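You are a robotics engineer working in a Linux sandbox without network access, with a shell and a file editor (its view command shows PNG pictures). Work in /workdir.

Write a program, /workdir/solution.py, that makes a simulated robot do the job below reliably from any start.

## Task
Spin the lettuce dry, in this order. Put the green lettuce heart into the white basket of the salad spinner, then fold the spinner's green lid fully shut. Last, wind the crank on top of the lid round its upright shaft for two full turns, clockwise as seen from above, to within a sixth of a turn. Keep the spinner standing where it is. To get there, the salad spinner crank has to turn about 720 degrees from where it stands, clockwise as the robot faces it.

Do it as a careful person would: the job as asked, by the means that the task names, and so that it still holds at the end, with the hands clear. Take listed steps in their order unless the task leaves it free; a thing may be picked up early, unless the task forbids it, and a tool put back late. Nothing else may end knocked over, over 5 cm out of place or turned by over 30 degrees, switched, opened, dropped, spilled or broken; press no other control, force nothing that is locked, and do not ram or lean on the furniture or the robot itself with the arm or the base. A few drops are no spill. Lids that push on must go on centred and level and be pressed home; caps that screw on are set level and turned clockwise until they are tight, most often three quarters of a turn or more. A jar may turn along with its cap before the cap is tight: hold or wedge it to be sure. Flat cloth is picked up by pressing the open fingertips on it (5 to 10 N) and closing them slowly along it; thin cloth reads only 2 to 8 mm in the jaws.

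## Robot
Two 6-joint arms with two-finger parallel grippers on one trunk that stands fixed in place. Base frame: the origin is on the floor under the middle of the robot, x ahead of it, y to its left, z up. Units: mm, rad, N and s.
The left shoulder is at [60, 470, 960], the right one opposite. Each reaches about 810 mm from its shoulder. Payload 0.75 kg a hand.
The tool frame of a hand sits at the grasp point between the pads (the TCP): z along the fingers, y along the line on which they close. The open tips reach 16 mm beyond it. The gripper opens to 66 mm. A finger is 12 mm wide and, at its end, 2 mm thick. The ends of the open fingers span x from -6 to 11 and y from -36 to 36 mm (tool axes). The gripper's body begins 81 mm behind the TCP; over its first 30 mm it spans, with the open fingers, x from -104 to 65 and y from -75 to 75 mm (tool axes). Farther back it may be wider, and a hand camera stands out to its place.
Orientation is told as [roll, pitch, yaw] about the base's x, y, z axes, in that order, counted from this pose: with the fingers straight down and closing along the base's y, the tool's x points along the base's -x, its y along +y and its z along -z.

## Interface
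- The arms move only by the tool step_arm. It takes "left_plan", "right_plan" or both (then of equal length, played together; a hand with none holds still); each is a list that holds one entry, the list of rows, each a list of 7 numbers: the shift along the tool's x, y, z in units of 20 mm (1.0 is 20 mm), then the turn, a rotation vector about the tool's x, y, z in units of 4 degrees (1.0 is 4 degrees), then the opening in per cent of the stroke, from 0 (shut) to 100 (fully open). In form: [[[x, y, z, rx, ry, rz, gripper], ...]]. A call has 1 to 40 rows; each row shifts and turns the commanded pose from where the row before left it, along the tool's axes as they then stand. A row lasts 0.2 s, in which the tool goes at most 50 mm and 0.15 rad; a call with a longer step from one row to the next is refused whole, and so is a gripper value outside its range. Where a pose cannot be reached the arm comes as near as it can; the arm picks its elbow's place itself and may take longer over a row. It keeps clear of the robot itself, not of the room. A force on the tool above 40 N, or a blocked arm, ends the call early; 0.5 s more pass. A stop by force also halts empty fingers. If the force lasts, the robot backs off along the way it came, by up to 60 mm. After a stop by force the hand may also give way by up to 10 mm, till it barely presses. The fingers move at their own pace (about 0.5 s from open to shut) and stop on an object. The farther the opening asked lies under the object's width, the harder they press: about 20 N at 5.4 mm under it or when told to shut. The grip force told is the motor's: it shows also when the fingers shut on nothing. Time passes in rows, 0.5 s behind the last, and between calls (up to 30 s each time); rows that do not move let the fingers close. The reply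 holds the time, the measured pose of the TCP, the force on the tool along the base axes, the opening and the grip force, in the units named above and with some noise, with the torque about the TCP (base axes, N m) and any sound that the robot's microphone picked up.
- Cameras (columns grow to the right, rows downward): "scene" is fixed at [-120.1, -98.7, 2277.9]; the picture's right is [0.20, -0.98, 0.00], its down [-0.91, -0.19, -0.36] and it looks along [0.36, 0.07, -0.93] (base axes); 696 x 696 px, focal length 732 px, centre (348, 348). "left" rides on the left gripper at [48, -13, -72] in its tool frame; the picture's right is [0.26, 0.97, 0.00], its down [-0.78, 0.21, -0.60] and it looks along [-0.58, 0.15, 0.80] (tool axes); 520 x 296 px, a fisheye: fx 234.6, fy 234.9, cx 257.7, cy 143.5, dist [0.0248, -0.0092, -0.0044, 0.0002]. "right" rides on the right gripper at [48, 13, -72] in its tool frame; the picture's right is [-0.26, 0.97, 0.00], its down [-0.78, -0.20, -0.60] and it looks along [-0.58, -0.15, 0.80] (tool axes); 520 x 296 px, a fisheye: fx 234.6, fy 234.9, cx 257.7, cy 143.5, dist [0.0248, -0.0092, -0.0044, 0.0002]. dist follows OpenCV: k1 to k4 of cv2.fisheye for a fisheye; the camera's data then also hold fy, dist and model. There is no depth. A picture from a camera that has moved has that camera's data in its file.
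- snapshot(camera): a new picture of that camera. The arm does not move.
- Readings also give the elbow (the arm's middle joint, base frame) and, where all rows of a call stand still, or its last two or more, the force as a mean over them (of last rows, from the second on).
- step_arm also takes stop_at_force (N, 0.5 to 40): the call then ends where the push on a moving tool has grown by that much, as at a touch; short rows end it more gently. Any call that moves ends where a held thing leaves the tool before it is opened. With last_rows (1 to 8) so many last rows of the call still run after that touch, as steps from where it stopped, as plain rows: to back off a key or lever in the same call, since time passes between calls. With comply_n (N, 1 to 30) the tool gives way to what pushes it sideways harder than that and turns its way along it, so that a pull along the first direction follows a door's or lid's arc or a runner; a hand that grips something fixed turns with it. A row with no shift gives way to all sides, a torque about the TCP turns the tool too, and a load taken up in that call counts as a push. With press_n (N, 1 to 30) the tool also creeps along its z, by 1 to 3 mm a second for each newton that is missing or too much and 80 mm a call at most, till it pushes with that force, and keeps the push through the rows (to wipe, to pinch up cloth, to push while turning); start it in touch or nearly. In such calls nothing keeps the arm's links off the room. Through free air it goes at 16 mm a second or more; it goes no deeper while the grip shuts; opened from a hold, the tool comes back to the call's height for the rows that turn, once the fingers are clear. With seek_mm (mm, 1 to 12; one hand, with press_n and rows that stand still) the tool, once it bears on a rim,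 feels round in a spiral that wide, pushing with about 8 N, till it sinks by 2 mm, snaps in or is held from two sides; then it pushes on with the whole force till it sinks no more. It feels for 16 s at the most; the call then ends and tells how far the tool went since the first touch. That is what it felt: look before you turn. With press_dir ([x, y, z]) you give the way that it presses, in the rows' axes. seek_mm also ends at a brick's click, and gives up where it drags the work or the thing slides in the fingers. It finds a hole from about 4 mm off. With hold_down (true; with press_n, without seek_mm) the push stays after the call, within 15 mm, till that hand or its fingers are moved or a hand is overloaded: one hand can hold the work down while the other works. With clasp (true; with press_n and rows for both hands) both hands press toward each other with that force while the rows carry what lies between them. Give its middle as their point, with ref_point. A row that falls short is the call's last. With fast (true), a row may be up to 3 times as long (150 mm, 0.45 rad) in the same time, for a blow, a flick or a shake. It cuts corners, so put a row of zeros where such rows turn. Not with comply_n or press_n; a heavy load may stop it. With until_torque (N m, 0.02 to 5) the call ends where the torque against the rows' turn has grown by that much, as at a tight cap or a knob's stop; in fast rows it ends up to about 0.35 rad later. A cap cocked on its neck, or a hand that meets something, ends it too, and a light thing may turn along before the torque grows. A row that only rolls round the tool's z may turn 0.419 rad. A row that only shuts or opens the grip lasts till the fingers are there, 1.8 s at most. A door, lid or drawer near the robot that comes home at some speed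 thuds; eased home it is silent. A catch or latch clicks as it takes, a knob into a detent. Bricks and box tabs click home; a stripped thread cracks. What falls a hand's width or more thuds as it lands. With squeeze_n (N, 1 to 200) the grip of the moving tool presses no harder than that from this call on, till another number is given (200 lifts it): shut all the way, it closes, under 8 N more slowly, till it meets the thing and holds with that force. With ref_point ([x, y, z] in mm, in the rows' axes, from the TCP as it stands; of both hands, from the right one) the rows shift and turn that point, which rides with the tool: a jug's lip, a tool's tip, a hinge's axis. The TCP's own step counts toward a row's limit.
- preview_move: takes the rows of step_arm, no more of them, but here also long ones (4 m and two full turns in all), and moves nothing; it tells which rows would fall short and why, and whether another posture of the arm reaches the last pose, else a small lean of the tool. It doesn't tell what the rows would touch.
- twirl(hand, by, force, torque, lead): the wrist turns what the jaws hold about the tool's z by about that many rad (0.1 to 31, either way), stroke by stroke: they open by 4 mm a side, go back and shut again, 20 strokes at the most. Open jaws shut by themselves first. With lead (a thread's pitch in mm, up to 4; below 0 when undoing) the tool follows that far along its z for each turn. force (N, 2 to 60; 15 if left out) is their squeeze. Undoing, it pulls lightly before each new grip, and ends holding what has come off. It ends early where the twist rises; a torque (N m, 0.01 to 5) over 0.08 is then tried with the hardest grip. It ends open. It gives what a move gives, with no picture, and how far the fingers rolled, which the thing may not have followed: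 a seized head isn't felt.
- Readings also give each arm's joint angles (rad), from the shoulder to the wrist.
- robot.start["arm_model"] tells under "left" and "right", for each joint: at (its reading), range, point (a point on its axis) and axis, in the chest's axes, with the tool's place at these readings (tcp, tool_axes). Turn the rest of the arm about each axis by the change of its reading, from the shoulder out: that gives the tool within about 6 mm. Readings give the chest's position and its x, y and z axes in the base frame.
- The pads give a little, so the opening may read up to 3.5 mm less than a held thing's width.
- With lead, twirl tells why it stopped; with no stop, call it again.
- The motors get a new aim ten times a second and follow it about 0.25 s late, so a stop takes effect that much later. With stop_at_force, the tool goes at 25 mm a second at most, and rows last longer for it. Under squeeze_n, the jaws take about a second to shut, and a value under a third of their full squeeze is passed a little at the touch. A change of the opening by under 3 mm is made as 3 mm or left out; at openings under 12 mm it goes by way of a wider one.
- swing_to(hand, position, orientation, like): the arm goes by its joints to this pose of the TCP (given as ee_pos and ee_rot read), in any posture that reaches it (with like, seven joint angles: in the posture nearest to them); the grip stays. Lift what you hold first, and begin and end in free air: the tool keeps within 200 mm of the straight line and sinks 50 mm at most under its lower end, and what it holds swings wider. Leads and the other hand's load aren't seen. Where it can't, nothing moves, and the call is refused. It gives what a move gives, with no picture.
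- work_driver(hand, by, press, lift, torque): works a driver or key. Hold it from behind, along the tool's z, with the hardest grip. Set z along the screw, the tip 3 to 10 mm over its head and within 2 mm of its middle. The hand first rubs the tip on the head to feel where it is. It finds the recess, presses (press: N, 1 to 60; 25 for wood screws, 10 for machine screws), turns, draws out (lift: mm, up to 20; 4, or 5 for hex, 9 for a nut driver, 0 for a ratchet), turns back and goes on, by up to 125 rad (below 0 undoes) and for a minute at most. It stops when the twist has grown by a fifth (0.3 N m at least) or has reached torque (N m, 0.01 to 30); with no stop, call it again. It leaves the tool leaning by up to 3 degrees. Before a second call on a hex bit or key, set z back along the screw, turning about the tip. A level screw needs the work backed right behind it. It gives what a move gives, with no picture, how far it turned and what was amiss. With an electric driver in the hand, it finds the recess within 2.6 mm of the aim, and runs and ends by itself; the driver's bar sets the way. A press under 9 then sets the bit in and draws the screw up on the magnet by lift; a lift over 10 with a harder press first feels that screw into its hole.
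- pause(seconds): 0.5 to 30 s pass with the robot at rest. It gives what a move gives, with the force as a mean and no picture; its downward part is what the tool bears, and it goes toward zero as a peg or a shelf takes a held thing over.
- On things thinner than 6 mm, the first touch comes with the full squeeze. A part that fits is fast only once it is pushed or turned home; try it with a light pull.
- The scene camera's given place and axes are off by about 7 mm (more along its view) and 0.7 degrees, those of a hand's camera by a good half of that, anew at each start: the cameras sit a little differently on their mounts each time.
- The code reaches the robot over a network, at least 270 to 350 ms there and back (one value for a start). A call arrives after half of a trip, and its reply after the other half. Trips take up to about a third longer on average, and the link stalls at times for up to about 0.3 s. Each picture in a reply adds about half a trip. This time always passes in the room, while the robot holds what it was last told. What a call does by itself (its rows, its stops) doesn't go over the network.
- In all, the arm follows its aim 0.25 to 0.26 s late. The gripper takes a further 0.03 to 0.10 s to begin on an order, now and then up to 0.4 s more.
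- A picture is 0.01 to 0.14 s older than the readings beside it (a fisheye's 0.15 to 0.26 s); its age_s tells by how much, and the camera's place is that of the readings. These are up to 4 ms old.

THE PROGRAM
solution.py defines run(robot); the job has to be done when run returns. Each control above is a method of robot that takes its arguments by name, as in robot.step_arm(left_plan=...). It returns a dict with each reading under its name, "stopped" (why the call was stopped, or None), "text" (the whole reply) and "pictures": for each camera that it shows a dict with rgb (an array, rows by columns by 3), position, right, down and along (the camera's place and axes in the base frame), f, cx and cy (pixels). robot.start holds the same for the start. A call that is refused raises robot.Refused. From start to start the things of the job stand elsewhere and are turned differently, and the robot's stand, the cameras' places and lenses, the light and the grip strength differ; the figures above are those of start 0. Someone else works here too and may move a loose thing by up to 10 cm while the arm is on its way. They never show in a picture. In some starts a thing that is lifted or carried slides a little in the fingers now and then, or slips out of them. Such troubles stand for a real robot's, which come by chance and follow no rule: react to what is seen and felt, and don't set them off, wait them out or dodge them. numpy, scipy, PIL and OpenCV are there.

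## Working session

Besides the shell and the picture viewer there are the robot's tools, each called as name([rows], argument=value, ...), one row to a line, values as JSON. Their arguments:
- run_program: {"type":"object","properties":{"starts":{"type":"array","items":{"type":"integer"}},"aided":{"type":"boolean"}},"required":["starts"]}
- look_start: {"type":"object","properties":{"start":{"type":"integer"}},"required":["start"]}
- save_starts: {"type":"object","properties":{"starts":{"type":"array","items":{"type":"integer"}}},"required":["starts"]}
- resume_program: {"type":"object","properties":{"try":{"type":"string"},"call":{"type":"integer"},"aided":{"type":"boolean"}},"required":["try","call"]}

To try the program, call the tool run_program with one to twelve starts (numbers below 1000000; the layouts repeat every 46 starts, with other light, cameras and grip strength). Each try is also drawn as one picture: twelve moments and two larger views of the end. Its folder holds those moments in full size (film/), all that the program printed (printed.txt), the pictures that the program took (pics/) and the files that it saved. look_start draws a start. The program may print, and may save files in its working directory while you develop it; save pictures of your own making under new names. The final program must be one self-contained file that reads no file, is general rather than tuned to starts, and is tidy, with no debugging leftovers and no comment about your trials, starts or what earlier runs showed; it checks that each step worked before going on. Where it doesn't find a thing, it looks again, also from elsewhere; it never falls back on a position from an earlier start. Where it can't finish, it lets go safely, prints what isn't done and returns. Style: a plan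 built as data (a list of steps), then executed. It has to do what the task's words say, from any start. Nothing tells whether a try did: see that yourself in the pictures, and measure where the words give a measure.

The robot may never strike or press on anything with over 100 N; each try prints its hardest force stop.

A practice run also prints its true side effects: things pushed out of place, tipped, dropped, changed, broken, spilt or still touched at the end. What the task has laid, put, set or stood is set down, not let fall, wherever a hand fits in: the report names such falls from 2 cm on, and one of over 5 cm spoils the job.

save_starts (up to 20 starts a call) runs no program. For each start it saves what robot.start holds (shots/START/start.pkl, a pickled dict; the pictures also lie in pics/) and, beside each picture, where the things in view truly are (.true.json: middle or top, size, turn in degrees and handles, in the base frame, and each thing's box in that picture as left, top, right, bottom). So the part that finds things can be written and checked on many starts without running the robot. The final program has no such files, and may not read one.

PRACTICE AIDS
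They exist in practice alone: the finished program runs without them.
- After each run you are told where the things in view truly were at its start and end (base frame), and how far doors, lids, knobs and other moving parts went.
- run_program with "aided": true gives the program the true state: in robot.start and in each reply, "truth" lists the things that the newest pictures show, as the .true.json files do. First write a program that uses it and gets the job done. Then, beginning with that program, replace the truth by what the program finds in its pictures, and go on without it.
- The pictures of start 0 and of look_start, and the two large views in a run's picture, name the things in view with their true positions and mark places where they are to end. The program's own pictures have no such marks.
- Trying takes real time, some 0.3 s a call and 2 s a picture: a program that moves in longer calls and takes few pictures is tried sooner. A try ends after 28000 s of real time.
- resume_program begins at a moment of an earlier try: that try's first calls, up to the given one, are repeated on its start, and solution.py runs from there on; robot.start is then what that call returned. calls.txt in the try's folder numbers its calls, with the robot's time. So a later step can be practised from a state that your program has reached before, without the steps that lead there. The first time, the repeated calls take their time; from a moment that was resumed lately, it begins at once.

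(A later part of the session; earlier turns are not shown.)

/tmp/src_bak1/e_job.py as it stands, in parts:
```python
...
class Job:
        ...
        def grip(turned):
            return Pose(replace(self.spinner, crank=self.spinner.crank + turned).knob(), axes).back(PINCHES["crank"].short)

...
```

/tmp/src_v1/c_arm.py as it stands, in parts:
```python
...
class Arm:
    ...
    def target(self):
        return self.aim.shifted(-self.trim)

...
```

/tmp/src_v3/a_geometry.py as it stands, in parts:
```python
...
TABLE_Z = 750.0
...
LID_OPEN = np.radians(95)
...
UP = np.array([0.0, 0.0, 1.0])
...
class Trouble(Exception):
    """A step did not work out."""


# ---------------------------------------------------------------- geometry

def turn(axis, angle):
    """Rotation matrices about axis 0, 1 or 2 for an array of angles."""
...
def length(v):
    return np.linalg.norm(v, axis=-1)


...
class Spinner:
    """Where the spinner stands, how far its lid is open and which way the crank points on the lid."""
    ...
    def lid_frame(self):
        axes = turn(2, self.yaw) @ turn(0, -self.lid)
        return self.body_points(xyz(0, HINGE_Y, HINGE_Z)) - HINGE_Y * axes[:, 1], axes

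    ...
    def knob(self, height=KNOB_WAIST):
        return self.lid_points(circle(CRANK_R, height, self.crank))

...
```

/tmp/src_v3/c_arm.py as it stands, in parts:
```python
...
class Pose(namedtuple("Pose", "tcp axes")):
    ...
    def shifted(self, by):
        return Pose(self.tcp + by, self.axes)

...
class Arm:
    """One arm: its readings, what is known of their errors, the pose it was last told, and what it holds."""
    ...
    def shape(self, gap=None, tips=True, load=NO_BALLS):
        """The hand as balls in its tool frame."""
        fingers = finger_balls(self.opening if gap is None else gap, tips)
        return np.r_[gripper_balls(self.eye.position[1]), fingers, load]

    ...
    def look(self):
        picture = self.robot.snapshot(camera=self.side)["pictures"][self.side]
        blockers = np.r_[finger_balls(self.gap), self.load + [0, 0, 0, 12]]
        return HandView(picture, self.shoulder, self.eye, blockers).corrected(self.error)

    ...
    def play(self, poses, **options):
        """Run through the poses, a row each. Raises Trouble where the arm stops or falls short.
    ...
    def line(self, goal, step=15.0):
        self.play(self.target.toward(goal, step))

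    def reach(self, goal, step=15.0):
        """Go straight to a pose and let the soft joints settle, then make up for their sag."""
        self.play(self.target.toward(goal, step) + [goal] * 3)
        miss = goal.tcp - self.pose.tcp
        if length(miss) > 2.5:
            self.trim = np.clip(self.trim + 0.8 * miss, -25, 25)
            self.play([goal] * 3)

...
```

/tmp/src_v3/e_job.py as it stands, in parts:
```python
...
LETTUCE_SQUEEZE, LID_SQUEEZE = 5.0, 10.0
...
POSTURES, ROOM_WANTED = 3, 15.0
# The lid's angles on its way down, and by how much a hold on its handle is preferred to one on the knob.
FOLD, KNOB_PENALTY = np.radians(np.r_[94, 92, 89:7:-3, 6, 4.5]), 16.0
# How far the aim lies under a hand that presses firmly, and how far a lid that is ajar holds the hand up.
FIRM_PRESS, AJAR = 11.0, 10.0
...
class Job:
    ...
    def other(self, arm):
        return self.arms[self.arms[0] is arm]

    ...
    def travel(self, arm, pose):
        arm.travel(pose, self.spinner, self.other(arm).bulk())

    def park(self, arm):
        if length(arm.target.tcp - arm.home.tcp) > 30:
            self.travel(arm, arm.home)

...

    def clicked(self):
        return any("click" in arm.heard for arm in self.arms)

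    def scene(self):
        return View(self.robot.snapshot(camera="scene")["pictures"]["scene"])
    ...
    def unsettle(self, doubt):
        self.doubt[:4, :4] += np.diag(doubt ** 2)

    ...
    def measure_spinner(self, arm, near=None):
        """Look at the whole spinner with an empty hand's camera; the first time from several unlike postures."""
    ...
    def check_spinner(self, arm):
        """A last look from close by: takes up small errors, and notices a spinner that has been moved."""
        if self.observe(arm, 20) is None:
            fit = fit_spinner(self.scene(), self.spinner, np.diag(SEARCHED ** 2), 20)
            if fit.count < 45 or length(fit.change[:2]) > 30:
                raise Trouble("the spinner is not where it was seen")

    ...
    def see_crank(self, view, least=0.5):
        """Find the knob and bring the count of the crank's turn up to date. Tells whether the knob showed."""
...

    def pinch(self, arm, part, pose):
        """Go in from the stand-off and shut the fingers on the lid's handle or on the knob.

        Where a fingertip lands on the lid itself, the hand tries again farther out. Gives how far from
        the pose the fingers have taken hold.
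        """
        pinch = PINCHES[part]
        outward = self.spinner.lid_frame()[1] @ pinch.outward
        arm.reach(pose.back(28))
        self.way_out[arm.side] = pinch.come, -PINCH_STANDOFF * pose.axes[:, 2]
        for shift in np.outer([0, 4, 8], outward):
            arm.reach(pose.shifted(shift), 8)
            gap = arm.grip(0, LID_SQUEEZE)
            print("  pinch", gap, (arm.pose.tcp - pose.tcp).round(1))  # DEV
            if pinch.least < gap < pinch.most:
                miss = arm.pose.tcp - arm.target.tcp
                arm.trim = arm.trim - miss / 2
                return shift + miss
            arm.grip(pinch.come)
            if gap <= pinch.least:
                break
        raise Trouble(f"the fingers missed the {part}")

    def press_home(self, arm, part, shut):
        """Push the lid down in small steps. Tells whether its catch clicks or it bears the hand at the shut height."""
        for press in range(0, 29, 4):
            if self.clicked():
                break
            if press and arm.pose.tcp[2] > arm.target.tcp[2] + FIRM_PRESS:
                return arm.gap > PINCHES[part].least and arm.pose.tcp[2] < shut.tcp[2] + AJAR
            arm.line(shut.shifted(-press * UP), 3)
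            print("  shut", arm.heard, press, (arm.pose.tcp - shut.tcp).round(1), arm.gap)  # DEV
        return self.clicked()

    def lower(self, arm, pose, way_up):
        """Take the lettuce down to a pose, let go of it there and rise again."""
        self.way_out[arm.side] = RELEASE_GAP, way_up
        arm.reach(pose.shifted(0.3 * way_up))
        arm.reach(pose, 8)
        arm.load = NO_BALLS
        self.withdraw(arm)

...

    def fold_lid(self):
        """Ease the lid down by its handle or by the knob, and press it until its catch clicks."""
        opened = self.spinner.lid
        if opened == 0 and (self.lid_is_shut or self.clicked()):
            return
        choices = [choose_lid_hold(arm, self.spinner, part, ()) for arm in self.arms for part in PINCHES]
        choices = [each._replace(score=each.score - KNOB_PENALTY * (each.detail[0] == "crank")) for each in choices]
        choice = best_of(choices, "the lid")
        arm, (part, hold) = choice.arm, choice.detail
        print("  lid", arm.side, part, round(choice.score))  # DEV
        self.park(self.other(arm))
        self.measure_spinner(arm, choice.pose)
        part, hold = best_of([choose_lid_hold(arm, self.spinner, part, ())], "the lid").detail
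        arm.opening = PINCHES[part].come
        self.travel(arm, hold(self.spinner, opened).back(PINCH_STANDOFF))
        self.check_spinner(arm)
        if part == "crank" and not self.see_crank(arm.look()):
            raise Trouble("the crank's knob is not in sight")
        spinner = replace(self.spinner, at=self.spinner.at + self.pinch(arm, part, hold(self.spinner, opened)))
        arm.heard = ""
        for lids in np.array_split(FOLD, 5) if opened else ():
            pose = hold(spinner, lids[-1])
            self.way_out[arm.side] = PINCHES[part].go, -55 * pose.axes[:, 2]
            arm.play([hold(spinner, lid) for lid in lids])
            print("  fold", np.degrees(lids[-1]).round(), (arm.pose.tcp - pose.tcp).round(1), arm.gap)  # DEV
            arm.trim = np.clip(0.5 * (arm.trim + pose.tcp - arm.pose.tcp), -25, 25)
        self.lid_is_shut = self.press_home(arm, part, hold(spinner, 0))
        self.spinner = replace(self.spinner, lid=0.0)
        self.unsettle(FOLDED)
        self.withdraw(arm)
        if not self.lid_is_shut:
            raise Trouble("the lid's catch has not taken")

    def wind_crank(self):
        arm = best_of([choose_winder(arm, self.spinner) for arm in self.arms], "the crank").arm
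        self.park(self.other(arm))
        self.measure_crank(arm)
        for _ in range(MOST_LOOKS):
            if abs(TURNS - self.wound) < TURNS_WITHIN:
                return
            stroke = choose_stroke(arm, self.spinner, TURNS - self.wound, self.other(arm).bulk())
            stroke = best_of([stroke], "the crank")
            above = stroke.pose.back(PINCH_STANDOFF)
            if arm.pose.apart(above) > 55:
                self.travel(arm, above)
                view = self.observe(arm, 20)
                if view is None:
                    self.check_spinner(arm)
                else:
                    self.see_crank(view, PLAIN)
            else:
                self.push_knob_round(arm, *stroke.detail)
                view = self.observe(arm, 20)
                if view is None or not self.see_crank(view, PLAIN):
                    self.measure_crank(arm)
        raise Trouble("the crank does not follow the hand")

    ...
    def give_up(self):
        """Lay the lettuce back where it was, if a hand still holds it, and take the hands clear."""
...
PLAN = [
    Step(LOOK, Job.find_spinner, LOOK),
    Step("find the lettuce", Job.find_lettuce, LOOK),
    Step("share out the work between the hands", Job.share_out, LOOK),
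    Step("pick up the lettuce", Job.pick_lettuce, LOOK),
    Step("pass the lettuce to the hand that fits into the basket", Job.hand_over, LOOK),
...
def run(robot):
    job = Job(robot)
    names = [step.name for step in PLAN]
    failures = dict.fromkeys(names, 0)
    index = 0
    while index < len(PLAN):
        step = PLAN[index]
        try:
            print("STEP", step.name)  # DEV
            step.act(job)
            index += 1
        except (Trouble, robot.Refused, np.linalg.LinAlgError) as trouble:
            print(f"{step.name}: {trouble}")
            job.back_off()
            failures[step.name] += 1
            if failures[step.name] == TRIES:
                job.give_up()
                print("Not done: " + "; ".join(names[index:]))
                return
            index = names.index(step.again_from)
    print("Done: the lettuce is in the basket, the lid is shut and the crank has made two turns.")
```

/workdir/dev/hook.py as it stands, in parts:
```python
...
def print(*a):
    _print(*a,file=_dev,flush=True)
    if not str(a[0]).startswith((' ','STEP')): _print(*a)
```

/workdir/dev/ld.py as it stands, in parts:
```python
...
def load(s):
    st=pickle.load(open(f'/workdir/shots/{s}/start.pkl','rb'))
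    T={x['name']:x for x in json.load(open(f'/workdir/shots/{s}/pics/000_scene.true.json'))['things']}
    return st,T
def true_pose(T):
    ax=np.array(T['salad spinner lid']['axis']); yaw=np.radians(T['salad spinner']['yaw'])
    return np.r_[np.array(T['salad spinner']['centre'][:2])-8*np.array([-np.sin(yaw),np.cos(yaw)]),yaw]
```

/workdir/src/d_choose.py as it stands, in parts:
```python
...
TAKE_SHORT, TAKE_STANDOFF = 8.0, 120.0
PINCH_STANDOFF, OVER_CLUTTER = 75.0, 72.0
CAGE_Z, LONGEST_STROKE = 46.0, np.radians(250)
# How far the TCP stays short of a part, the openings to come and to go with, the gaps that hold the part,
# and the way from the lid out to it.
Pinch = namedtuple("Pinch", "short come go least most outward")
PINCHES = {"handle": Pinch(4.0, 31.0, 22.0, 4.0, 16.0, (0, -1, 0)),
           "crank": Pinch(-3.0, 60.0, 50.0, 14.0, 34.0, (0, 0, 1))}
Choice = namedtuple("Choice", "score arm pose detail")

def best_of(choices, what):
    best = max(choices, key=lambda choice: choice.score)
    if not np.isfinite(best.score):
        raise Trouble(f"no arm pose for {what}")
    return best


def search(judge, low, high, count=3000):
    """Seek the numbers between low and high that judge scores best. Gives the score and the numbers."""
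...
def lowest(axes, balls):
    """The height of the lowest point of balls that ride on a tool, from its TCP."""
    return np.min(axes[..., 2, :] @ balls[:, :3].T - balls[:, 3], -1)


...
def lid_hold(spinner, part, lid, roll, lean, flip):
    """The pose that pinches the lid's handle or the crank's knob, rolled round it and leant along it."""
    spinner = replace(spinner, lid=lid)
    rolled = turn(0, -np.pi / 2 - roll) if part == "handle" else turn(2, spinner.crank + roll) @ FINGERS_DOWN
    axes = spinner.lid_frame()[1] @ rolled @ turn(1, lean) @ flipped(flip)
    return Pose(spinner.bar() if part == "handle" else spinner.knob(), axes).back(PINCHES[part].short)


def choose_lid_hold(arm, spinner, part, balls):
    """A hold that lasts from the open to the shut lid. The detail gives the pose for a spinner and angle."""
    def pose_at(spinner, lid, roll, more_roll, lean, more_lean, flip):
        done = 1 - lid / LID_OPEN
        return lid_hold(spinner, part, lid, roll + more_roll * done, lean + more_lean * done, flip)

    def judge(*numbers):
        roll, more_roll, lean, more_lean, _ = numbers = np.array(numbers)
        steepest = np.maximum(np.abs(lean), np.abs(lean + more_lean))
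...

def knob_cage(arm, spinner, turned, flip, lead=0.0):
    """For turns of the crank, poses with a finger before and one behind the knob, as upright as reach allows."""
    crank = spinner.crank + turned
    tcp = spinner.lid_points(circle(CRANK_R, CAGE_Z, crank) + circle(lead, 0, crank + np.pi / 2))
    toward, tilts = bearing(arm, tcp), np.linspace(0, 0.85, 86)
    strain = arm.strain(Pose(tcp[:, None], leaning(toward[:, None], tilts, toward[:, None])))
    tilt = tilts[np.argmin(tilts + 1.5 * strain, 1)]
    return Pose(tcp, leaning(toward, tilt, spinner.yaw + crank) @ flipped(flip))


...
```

```bash
cd /workdir && python3 - <<'E'
def edit(p,pairs):
    s=open(p).read()
    for old,new in pairs:
        assert s.count(old)==1,(p,s.count(old),old)
        s=s.replace(old,new)
    open(p,'w').write(s)
def between(p,a,b,new):
    s=open(p).read(); i=s.index(a); j=s.index(b,i)
    open(p,'w').write(s[:i]+new+s[j:])
between('src/d_choose.py','def choose_lid_hold','def knob_cage','''def choose_lid_hold(arm, spinner, part):
    """A hold that lasts from the open to the shut lid. The detail gives the pose for a spinner and angle.

    Fingers that cross the handle steeply reach into its loop and can wedge there, so that costs much.
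    """
    def pose_at(spinner, lid, roll, last_roll, lean, more_lean, flip):
        done = 1 - lid / LID_OPEN
        return lid_hold(spinner, part, lid, roll + (last_roll - roll) * done, lean + more_lean * done, flip)

    def judge(*numbers):
        roll, last_roll, lean, more_lean, _ = numbers = np.array(numbers)
        steepest = np.maximum(np.abs(lean), np.abs(lean + more_lean))
        score = -8 * (roll ** 2 + last_roll ** 2 + steepest ** 2) - 10 * np.abs(more_lean)
        score -= 25 * (np.maximum(np.abs(roll) - 0.6, 0) + np.maximum(last_roll - 0.85, 0))
        room, strain = np.where(steepest < MOST_LEAN, np.inf, -np.inf), np.zeros(len(roll))
        stages = [(lid, 0, 24) for lid in np.linspace(0, LID_OPEN, 9)[[0, 8, 4, 2, 6, 1, 3, 5, 7]]]
        for lid, back, gap in stages + [(LID_OPEN, 0, 50), (LID_OPEN, PINCH_STANDOFF, 50), (0, LET_GO_BACK, 24)]:
            left = room > -10
            pose = pose_at(spinner, lid, *numbers[:, left]).back(back)
            here = arm.room(pose, arm.shape(gap, tips=False), replace(spinner, lid=lid), (part,))
            room[left], strain[left] = np.minimum(room[left], here), np.maximum(strain[left], arm.strain(pose))
        shut = pose_at(spinner, 0, *numbers)
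        height = shut.tcp[:, 2] + lowest(shut.axes, arm.shape(24)) - TABLE_Z
        return score + 1.5 * np.minimum(room, 22) - 5 * strain - np.maximum(OVER_CLUTTER - height, 0) / 5

    low, high = ((-1.1, -0.3), (0.9, 1.2)) if part == "handle" else ((-0.15, -0.15), (0.15, 0.15))
    score, numbers = search(judge, (*low, -MOST_LEAN, -0.6, -1), (*high, MOST_LEAN, 0.6, 1), 6000)
    return Choice(score, arm, pose_at(spinner, LID_OPEN, *numbers), (part, lambda *now: pose_at(*now, *numbers)))


''')
edit('src/d_choose.py',[
('PINCH_STANDOFF, OVER_CLUTTER = 75.0, 72.0\n','PINCH_STANDOFF, LET_GO_BACK, MOST_LEAN, OVER_CLUTTER = 75.0, 55.0, 1.15, 72.0\n'),
('''# How far the TCP stays short of a part, the openings to come and to go with, the gaps that hold the part,
# and the way from the lid out to it.
Pinch = namedtuple("Pinch", "short come go least most outward")
PINCHES = {"handle": Pinch(4.0, 31.0, 22.0, 4.0, 16.0, (0, -1, 0)),
           "crank": Pinch(-3.0, 60.0, 50.0, 14.0, 34.0, (0, 0, 1))}
''','''# How far the TCP stays short of a part, the openings to come, to fold and to go with, the gaps that hold
# the part, and the way from the lid out to it. The handle is left play to slide between the fingers.
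Pinch = namedtuple("Pinch", "short come fold go least most outward")
PINCHES = {"handle": Pinch(4.0, 31.0, 15.0, 21.0, 4.0, 16.0, (0, -1, 0)),
           "crank": Pinch(-3.0, 60.0, 0.0, 50.0, 14.0, 34.0, (0, 0, 1))}
'''),
])
between('src/e_job.py','    def pinch(self','    def lower(self','''    def pinch(self, arm, part, pose):
        """Go in from the stand-off and take hold of the lid's handle or of the knob.

        Where a fingertip lands on the lid itself, the hand tries again farther out. Gives how far from
        the pose the fingers have taken hold.
        """
        pinch = PINCHES[part]
        outward = self.spinner.lid_frame()[1] @ pinch.outward
        arm.reach(pose.back(28))
        self.way_out[arm.side] = pinch.come, -PINCH_STANDOFF * pose.axes[:, 2]
        for shift in np.outer([0, 4, 8], outward):
            arm.reach(pose.shifted(shift), 8)
            gap = arm.grip(0, LID_SQUEEZE)
            print("  pinch", gap, (arm.pose.tcp - pose.tcp).round(1))  # DEV
            if pinch.least < gap < pinch.most:
                break
            arm.grip(pinch.come)
            if gap <= pinch.least:
                break
        if arm.opening:
            raise Trouble(f"the fingers missed the {part}")
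        del self.way_out[arm.side]
        if pinch.fold:
            arm.grip(pinch.fold)
            return shift
        miss = arm.pose.tcp - arm.target.tcp
        arm.trim = arm.trim - miss / 2
        return shift + miss

    def ease_down(self, arm, hold):
        """Take the lid along its arc till it is nearly shut. The hold gives the hand's pose for an angle."""
        for lids in np.array_split(FOLD, 6):
            if "click" in arm.heard:
                return
            arm.play([hold(lid) for lid in lids])
            miss = arm.target.tcp - arm.pose.tcp
            print("  fold", np.degrees(lids[-1]).round(), -miss.round(1), arm.gap)  # DEV
            if length(miss) > JAMMED:
                raise Trouble("the lid does not follow the hand")
            arm.trim = np.clip(0.5 * (arm.trim + miss), -25, 25)

    def press_home(self, arm, shut):
        """Push the lid down in small steps. Tells whether its catch clicks or it bears the hand at the shut height."""
        for press in range(0, 29, 4):
            if "click" in arm.heard:
                break
            if press and arm.pose.tcp[2] > arm.target.tcp[2] + FIRM_PRESS:
                return arm.pose.tcp[2] < shut.tcp[2] + AJAR
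            arm.line(shut.shifted(-press * UP), 3)
            print("  shut", arm.heard, press, (arm.pose.tcp - shut.tcp).round(1), arm.gap)  # DEV
        return "click" in arm.heard

    def let_go(self, arm, part):
        """Draw the opened fingers off the lid and feel that they are empty; if not, put it back and try beside."""
        held = arm.pose
        for aside in (0, 3, -3):
            arm.opening = PINCHES[part].go
            arm.play([held.shifted(aside * held.axes[:, 1])] * 3)
            arm.reach(arm.target.back(LET_GO_BACK))
            print("  let go", aside)  # DEV
            if arm.grip(0) < PINCHES[part].least:
                return
            arm.reach(held)
        arm.grip(PINCHES[part].go)
        raise Stuck("the lid hangs on the fingers")

''')
between('src/e_job.py','    def fold_lid(self','    def wind_crank(self','''    def fold_lid(self):
        """Ease the lid down by its handle or by the knob, and press it until its catch clicks."""
        opened = self.spinner.lid
        if opened == 0 and (self.lid_is_shut or any("click" in arm.heard for arm in self.arms)):
            return
        choice = best_of([choose_lid_hold(arm, self.spinner, part) for arm in self.arms for part in PINCHES], "the lid")
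        arm, (part, _) = choice.arm, choice.detail
        print("  lid", arm.side, part, round(choice.score))  # DEV
        self.park(self.other(arm))
        self.measure_spinner(arm, choice.pose)
        _, hold = best_of([choose_lid_hold(arm, self.spinner, part)], "the lid").detail
        arm.opening = PINCHES[part].come
        self.travel(arm, hold(self.spinner, opened).back(PINCH_STANDOFF))
        self.check_spinner(arm)
        if part == "crank" and not self.see_crank(arm.look()):
            raise Trouble("the crank's knob is not in sight")
        spinner = replace(self.spinner, at=self.spinner.at + self.pinch(arm, part, hold(self.spinner, opened)))
        arm.heard = ""
        try:
            if opened:
                self.ease_down(arm, lambda lid: hold(spinner, lid))
            self.lid_is_shut = self.press_home(arm, hold(spinner, 0))
        finally:
            self.spinner = replace(self.spinner, lid=0.0)
            self.unsettle(FOLDED)
            self.let_go(arm, part)
        if not self.lid_is_shut:
            raise Trouble("the lid's catch has not taken")

''')
edit('src/e_job.py',[
('''    def clicked(self):
        return any("click" in arm.heard for arm in self.arms)

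''',''),
('''# The lid's angles on its way down, and by how much a hold on its handle is preferred to one on the knob.
FOLD, KNOB_PENALTY = np.radians(np.r_[94, 92, 89:7:-3, 6, 4.5]), 16.0
''','''# The lid's angles on its way down, and how far off that way a lid that jams keeps the hand.
FOLD, JAMMED = np.radians(np.r_[94, 92, 89:7:-3, 6, 4.5]), 22.0
'''),
('''        except (Trouble, robot.Refused, np.linalg.LinAlgError) as trouble:
''','''        except Stuck as stuck:
            print(f"{step.name}: {stuck}")
            break
        except (Trouble, robot.Refused, np.linalg.LinAlgError) as trouble:
'''),
('''                job.give_up()
                print("Not done: " + "; ".join(names[index:]))
                return
            index = names.index(step.again_from)
    print("Done: the lettuce is in the basket, the lid is shut and the crank has made two turns.")
''','''                job.give_up()
                break
            index = names.index(step.again_from)
    if index < len(PLAN):
        print("Not done: " + "; ".join(names[index:]))
    else:
        print("Done: the lettuce is in the basket, the lid is shut and the crank has made two turns.")
'''),
])
edit('src/a_geometry.py',[
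('''    """A step did not work out."""
''','''    """A step did not work out."""


class Stuck(Exception):
    """A hand cannot leave without dragging the spinner along."""
'''),
])
E
cat > dev/t_cover.py <<'E'
import sys,time; sys.path[:0]=['/workdir/src','/workdir/dev']
from e_job import *; from ld import *
from multiprocessing import Pool
np.set_printoptions(legacy='1.25',suppress=True,linewidth=170)
class Rb: pass
def one(s):
    st,T=load(s%36); x,y,yaw=true_pose(T)
    if s>=36:
        r=np.random.default_rng(s); x+=r.uniform(-40,40); y+=r.uniform(-40,40); yaw+=r.uniform(-.35,.35)
    sp=Spinner(np.array([x,y,0]),yaw); rb=Rb(); rb.start=st
    cs=[choose_lid_hold(Arm(rb,a),sp,part) for a in('left','right') for part in PINCHES]
    c=max(cs,key=lambda c:c.score); part,hold=c.detail; a=c.arm
    return c.score,yaw,f"{s} {round(x)} {round(y)} {round(np.degrees(yaw))} {a.side} {part} {c.score:.0f} num {np.round(np.degrees(hold.__closure__[0].cell_contents[:4]))}"
with Pool(4) as p:
    for _,_,l in sorted(p.map(one,range(36)),key=lambda r:r[1]): print(l)
    R=sorted(p.map(one,range(36,336))); print(np.percentile([r[0] for r in R],[2,5,10,25,50]))
    for r in R[:25]: print(r[2])
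E
cd dev; OMP_NUM_THREADS=1 python3 t_cover.py
```

```text
10 323 -4 -175 right crank 33 num [ 1. -2. -2. -0.]
14 368 70 -175 right crank 31 num [-2.  7. 16.  0.]
9 301 -24 -167 right crank 33 num [-1.  0.  2. -0.]
30 393 89 -161 right crank 32 num [-4.  4. 21.  0.]
16 442 100 -159 right crank 31 num [-1.  9. 29.  0.]
19 362 3 -159 right crank 33 num [ 1.  1.  3. -0.]
28 426 106 -144 right crank 31 num [-3.  5. 23.  0.]
0 369 73 -135 right crank 32 num [-2. -1. 15. -0.]
12 449 139 -127 right crank 26 num [-6. -5. 49.  0.]
27 365 -68 -97 right crank 22 num [-5.  1. 65. -0.]
25 343 86 -92 left handle 23 num [-35.  48.  18.  -4.]
33 405 35 -91 left handle 15 num [-37.  47.  43. -17.]
22 350 42 -78 left crank 22 num [  5.  -1. -65.   0.]
11 361 13 -70 left crank 23 num [  6.  -7. -59.  -0.]
34 384 16 -69 left handle 22 num [-29.  49.  31.  -3.]
26 393 -24 -52 left crank 27 num [  6.   4. -46.   0.]
17 466 106 -43 left handle 29 num [-8. 24. 33. -0.]
23 390 60 -38 left crank 32 num [ -1.  -1. -23.  -0.]
2 398 -101 -26 left crank 26 num [  6.  -7. -42.  -2.]
7 531 71 -15 left crank 30 num [ -1.  -9. -31.  -0.]
15 441 -90 -3 right handle 19 num [-41.  23.  32.  -3.]
1 561 69 -2 left crank 28 num [  1.  -9. -37.  -1.]
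5 448 -75 11 right handle 23 num [-35.  24.  38.  -1.]
20 402 -29 23 left crank 28 num [ -3.  -9. -42.   0.]
3 484 -9 56 right crank 27 num [  5.   1. -45.   0.]
21 438 20 58 left crank 28 num [-3. -1. 42. -0.]
13 392 105 75 left crank 30 num [ -5.  -1. -26.   0.]
24 478 114 75 left crank 33 num [ 1. -2. -6.  0.]
35 436 60 75 left crank 33 num [-2.  0.  6. -0.]
29 438 55 87 left crank 33 num [-1.  1. -5.  0.]
32 392 78 95 left crank 31 num [-1.  0. -5.  0.]
4 458 60 100 left crank 33 num [-1.  0.  3.  0.]
6 447 48 101 left crank 33 num [ 0. -1.  4.  0.]
31 553 29 142 left crank 25 num [-4.  5. 48. -1.]
8 347 6 174 right crank 33 num [ 0.  0. -3.  0.]
18 371 31 179 right crank 32 num [2. 7. 9. 0.]
[14.56686399 18.07052595 19.74909672 24.89863117 29.3685268 ]
106 422 -21 -84 left handle 8 num [-37.  49.  59. -29.]
159 465 -84 -9 right handle 12 num [-54.  22.  24.  -1.]
213 417 52 -95 left handle 13 num [-45.  47.  32.  -8.]
178 404 -20 -89 right handle 13 num [-42.  48. -37.   9.]
51 476 -105 -13 right handle 13 num [-53.  23.  24.  -3.]
77 470 -71 1 right handle 14 num [-49.  25.  34.  -1.]
84 467 171 -117 left handle 15 num [-52.  32.  -2.  -4.]
299 378 4 -89 left handle 15 num [-33.  49.  43. -23.]
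177 404 20 -87 left handle 15 num [-34.  49.  45. -16.]
321 418 68 -92 left handle 16 num [-36.  48.  37.  -9.]
243 363 -38 -84 right handle 17 num [-37.  49. -33.  14.]
41 484 -53 -4 left crank 17 num [ -4.  -9. -19. -32.]
257 467 -47 13 right handle 17 num [-39.  28.  44.  -1.]
263 348 -17 -87 right handle 18 num [-34.  48. -34.  18.]
191 399 37 -86 left handle 18 num [-37.  49.  35.  -4.]
98 428 4 -69 left handle 18 num [-35.  49.  42.  -9.]
105 416 74 -107 right crank 18 num [ 0. -1. 66.  0.]
214 351 10 -87 left handle 18 num [-33.  49.  35. -18.]
123 455 -126 -14 right handle 18 num [-46.  25.  23.  -2.]
293 463 -47 3 left crank 18 num [  7.  -9. -14. -33.]
130 346 9 -86 left handle 18 num [-34.  50.  33. -14.]
278 409 -53 -61 left crank 18 num [ -4.  -9. -63.  -0.]
227 361 12 -83 left handle 19 num [-34.  49.  33. -16.]
145 569 50 13 left crank 19 num [  9.  -9. -20. -28.]
322 368 14 -78 left handle 19 num [-34.  48.  30. -17.]
```

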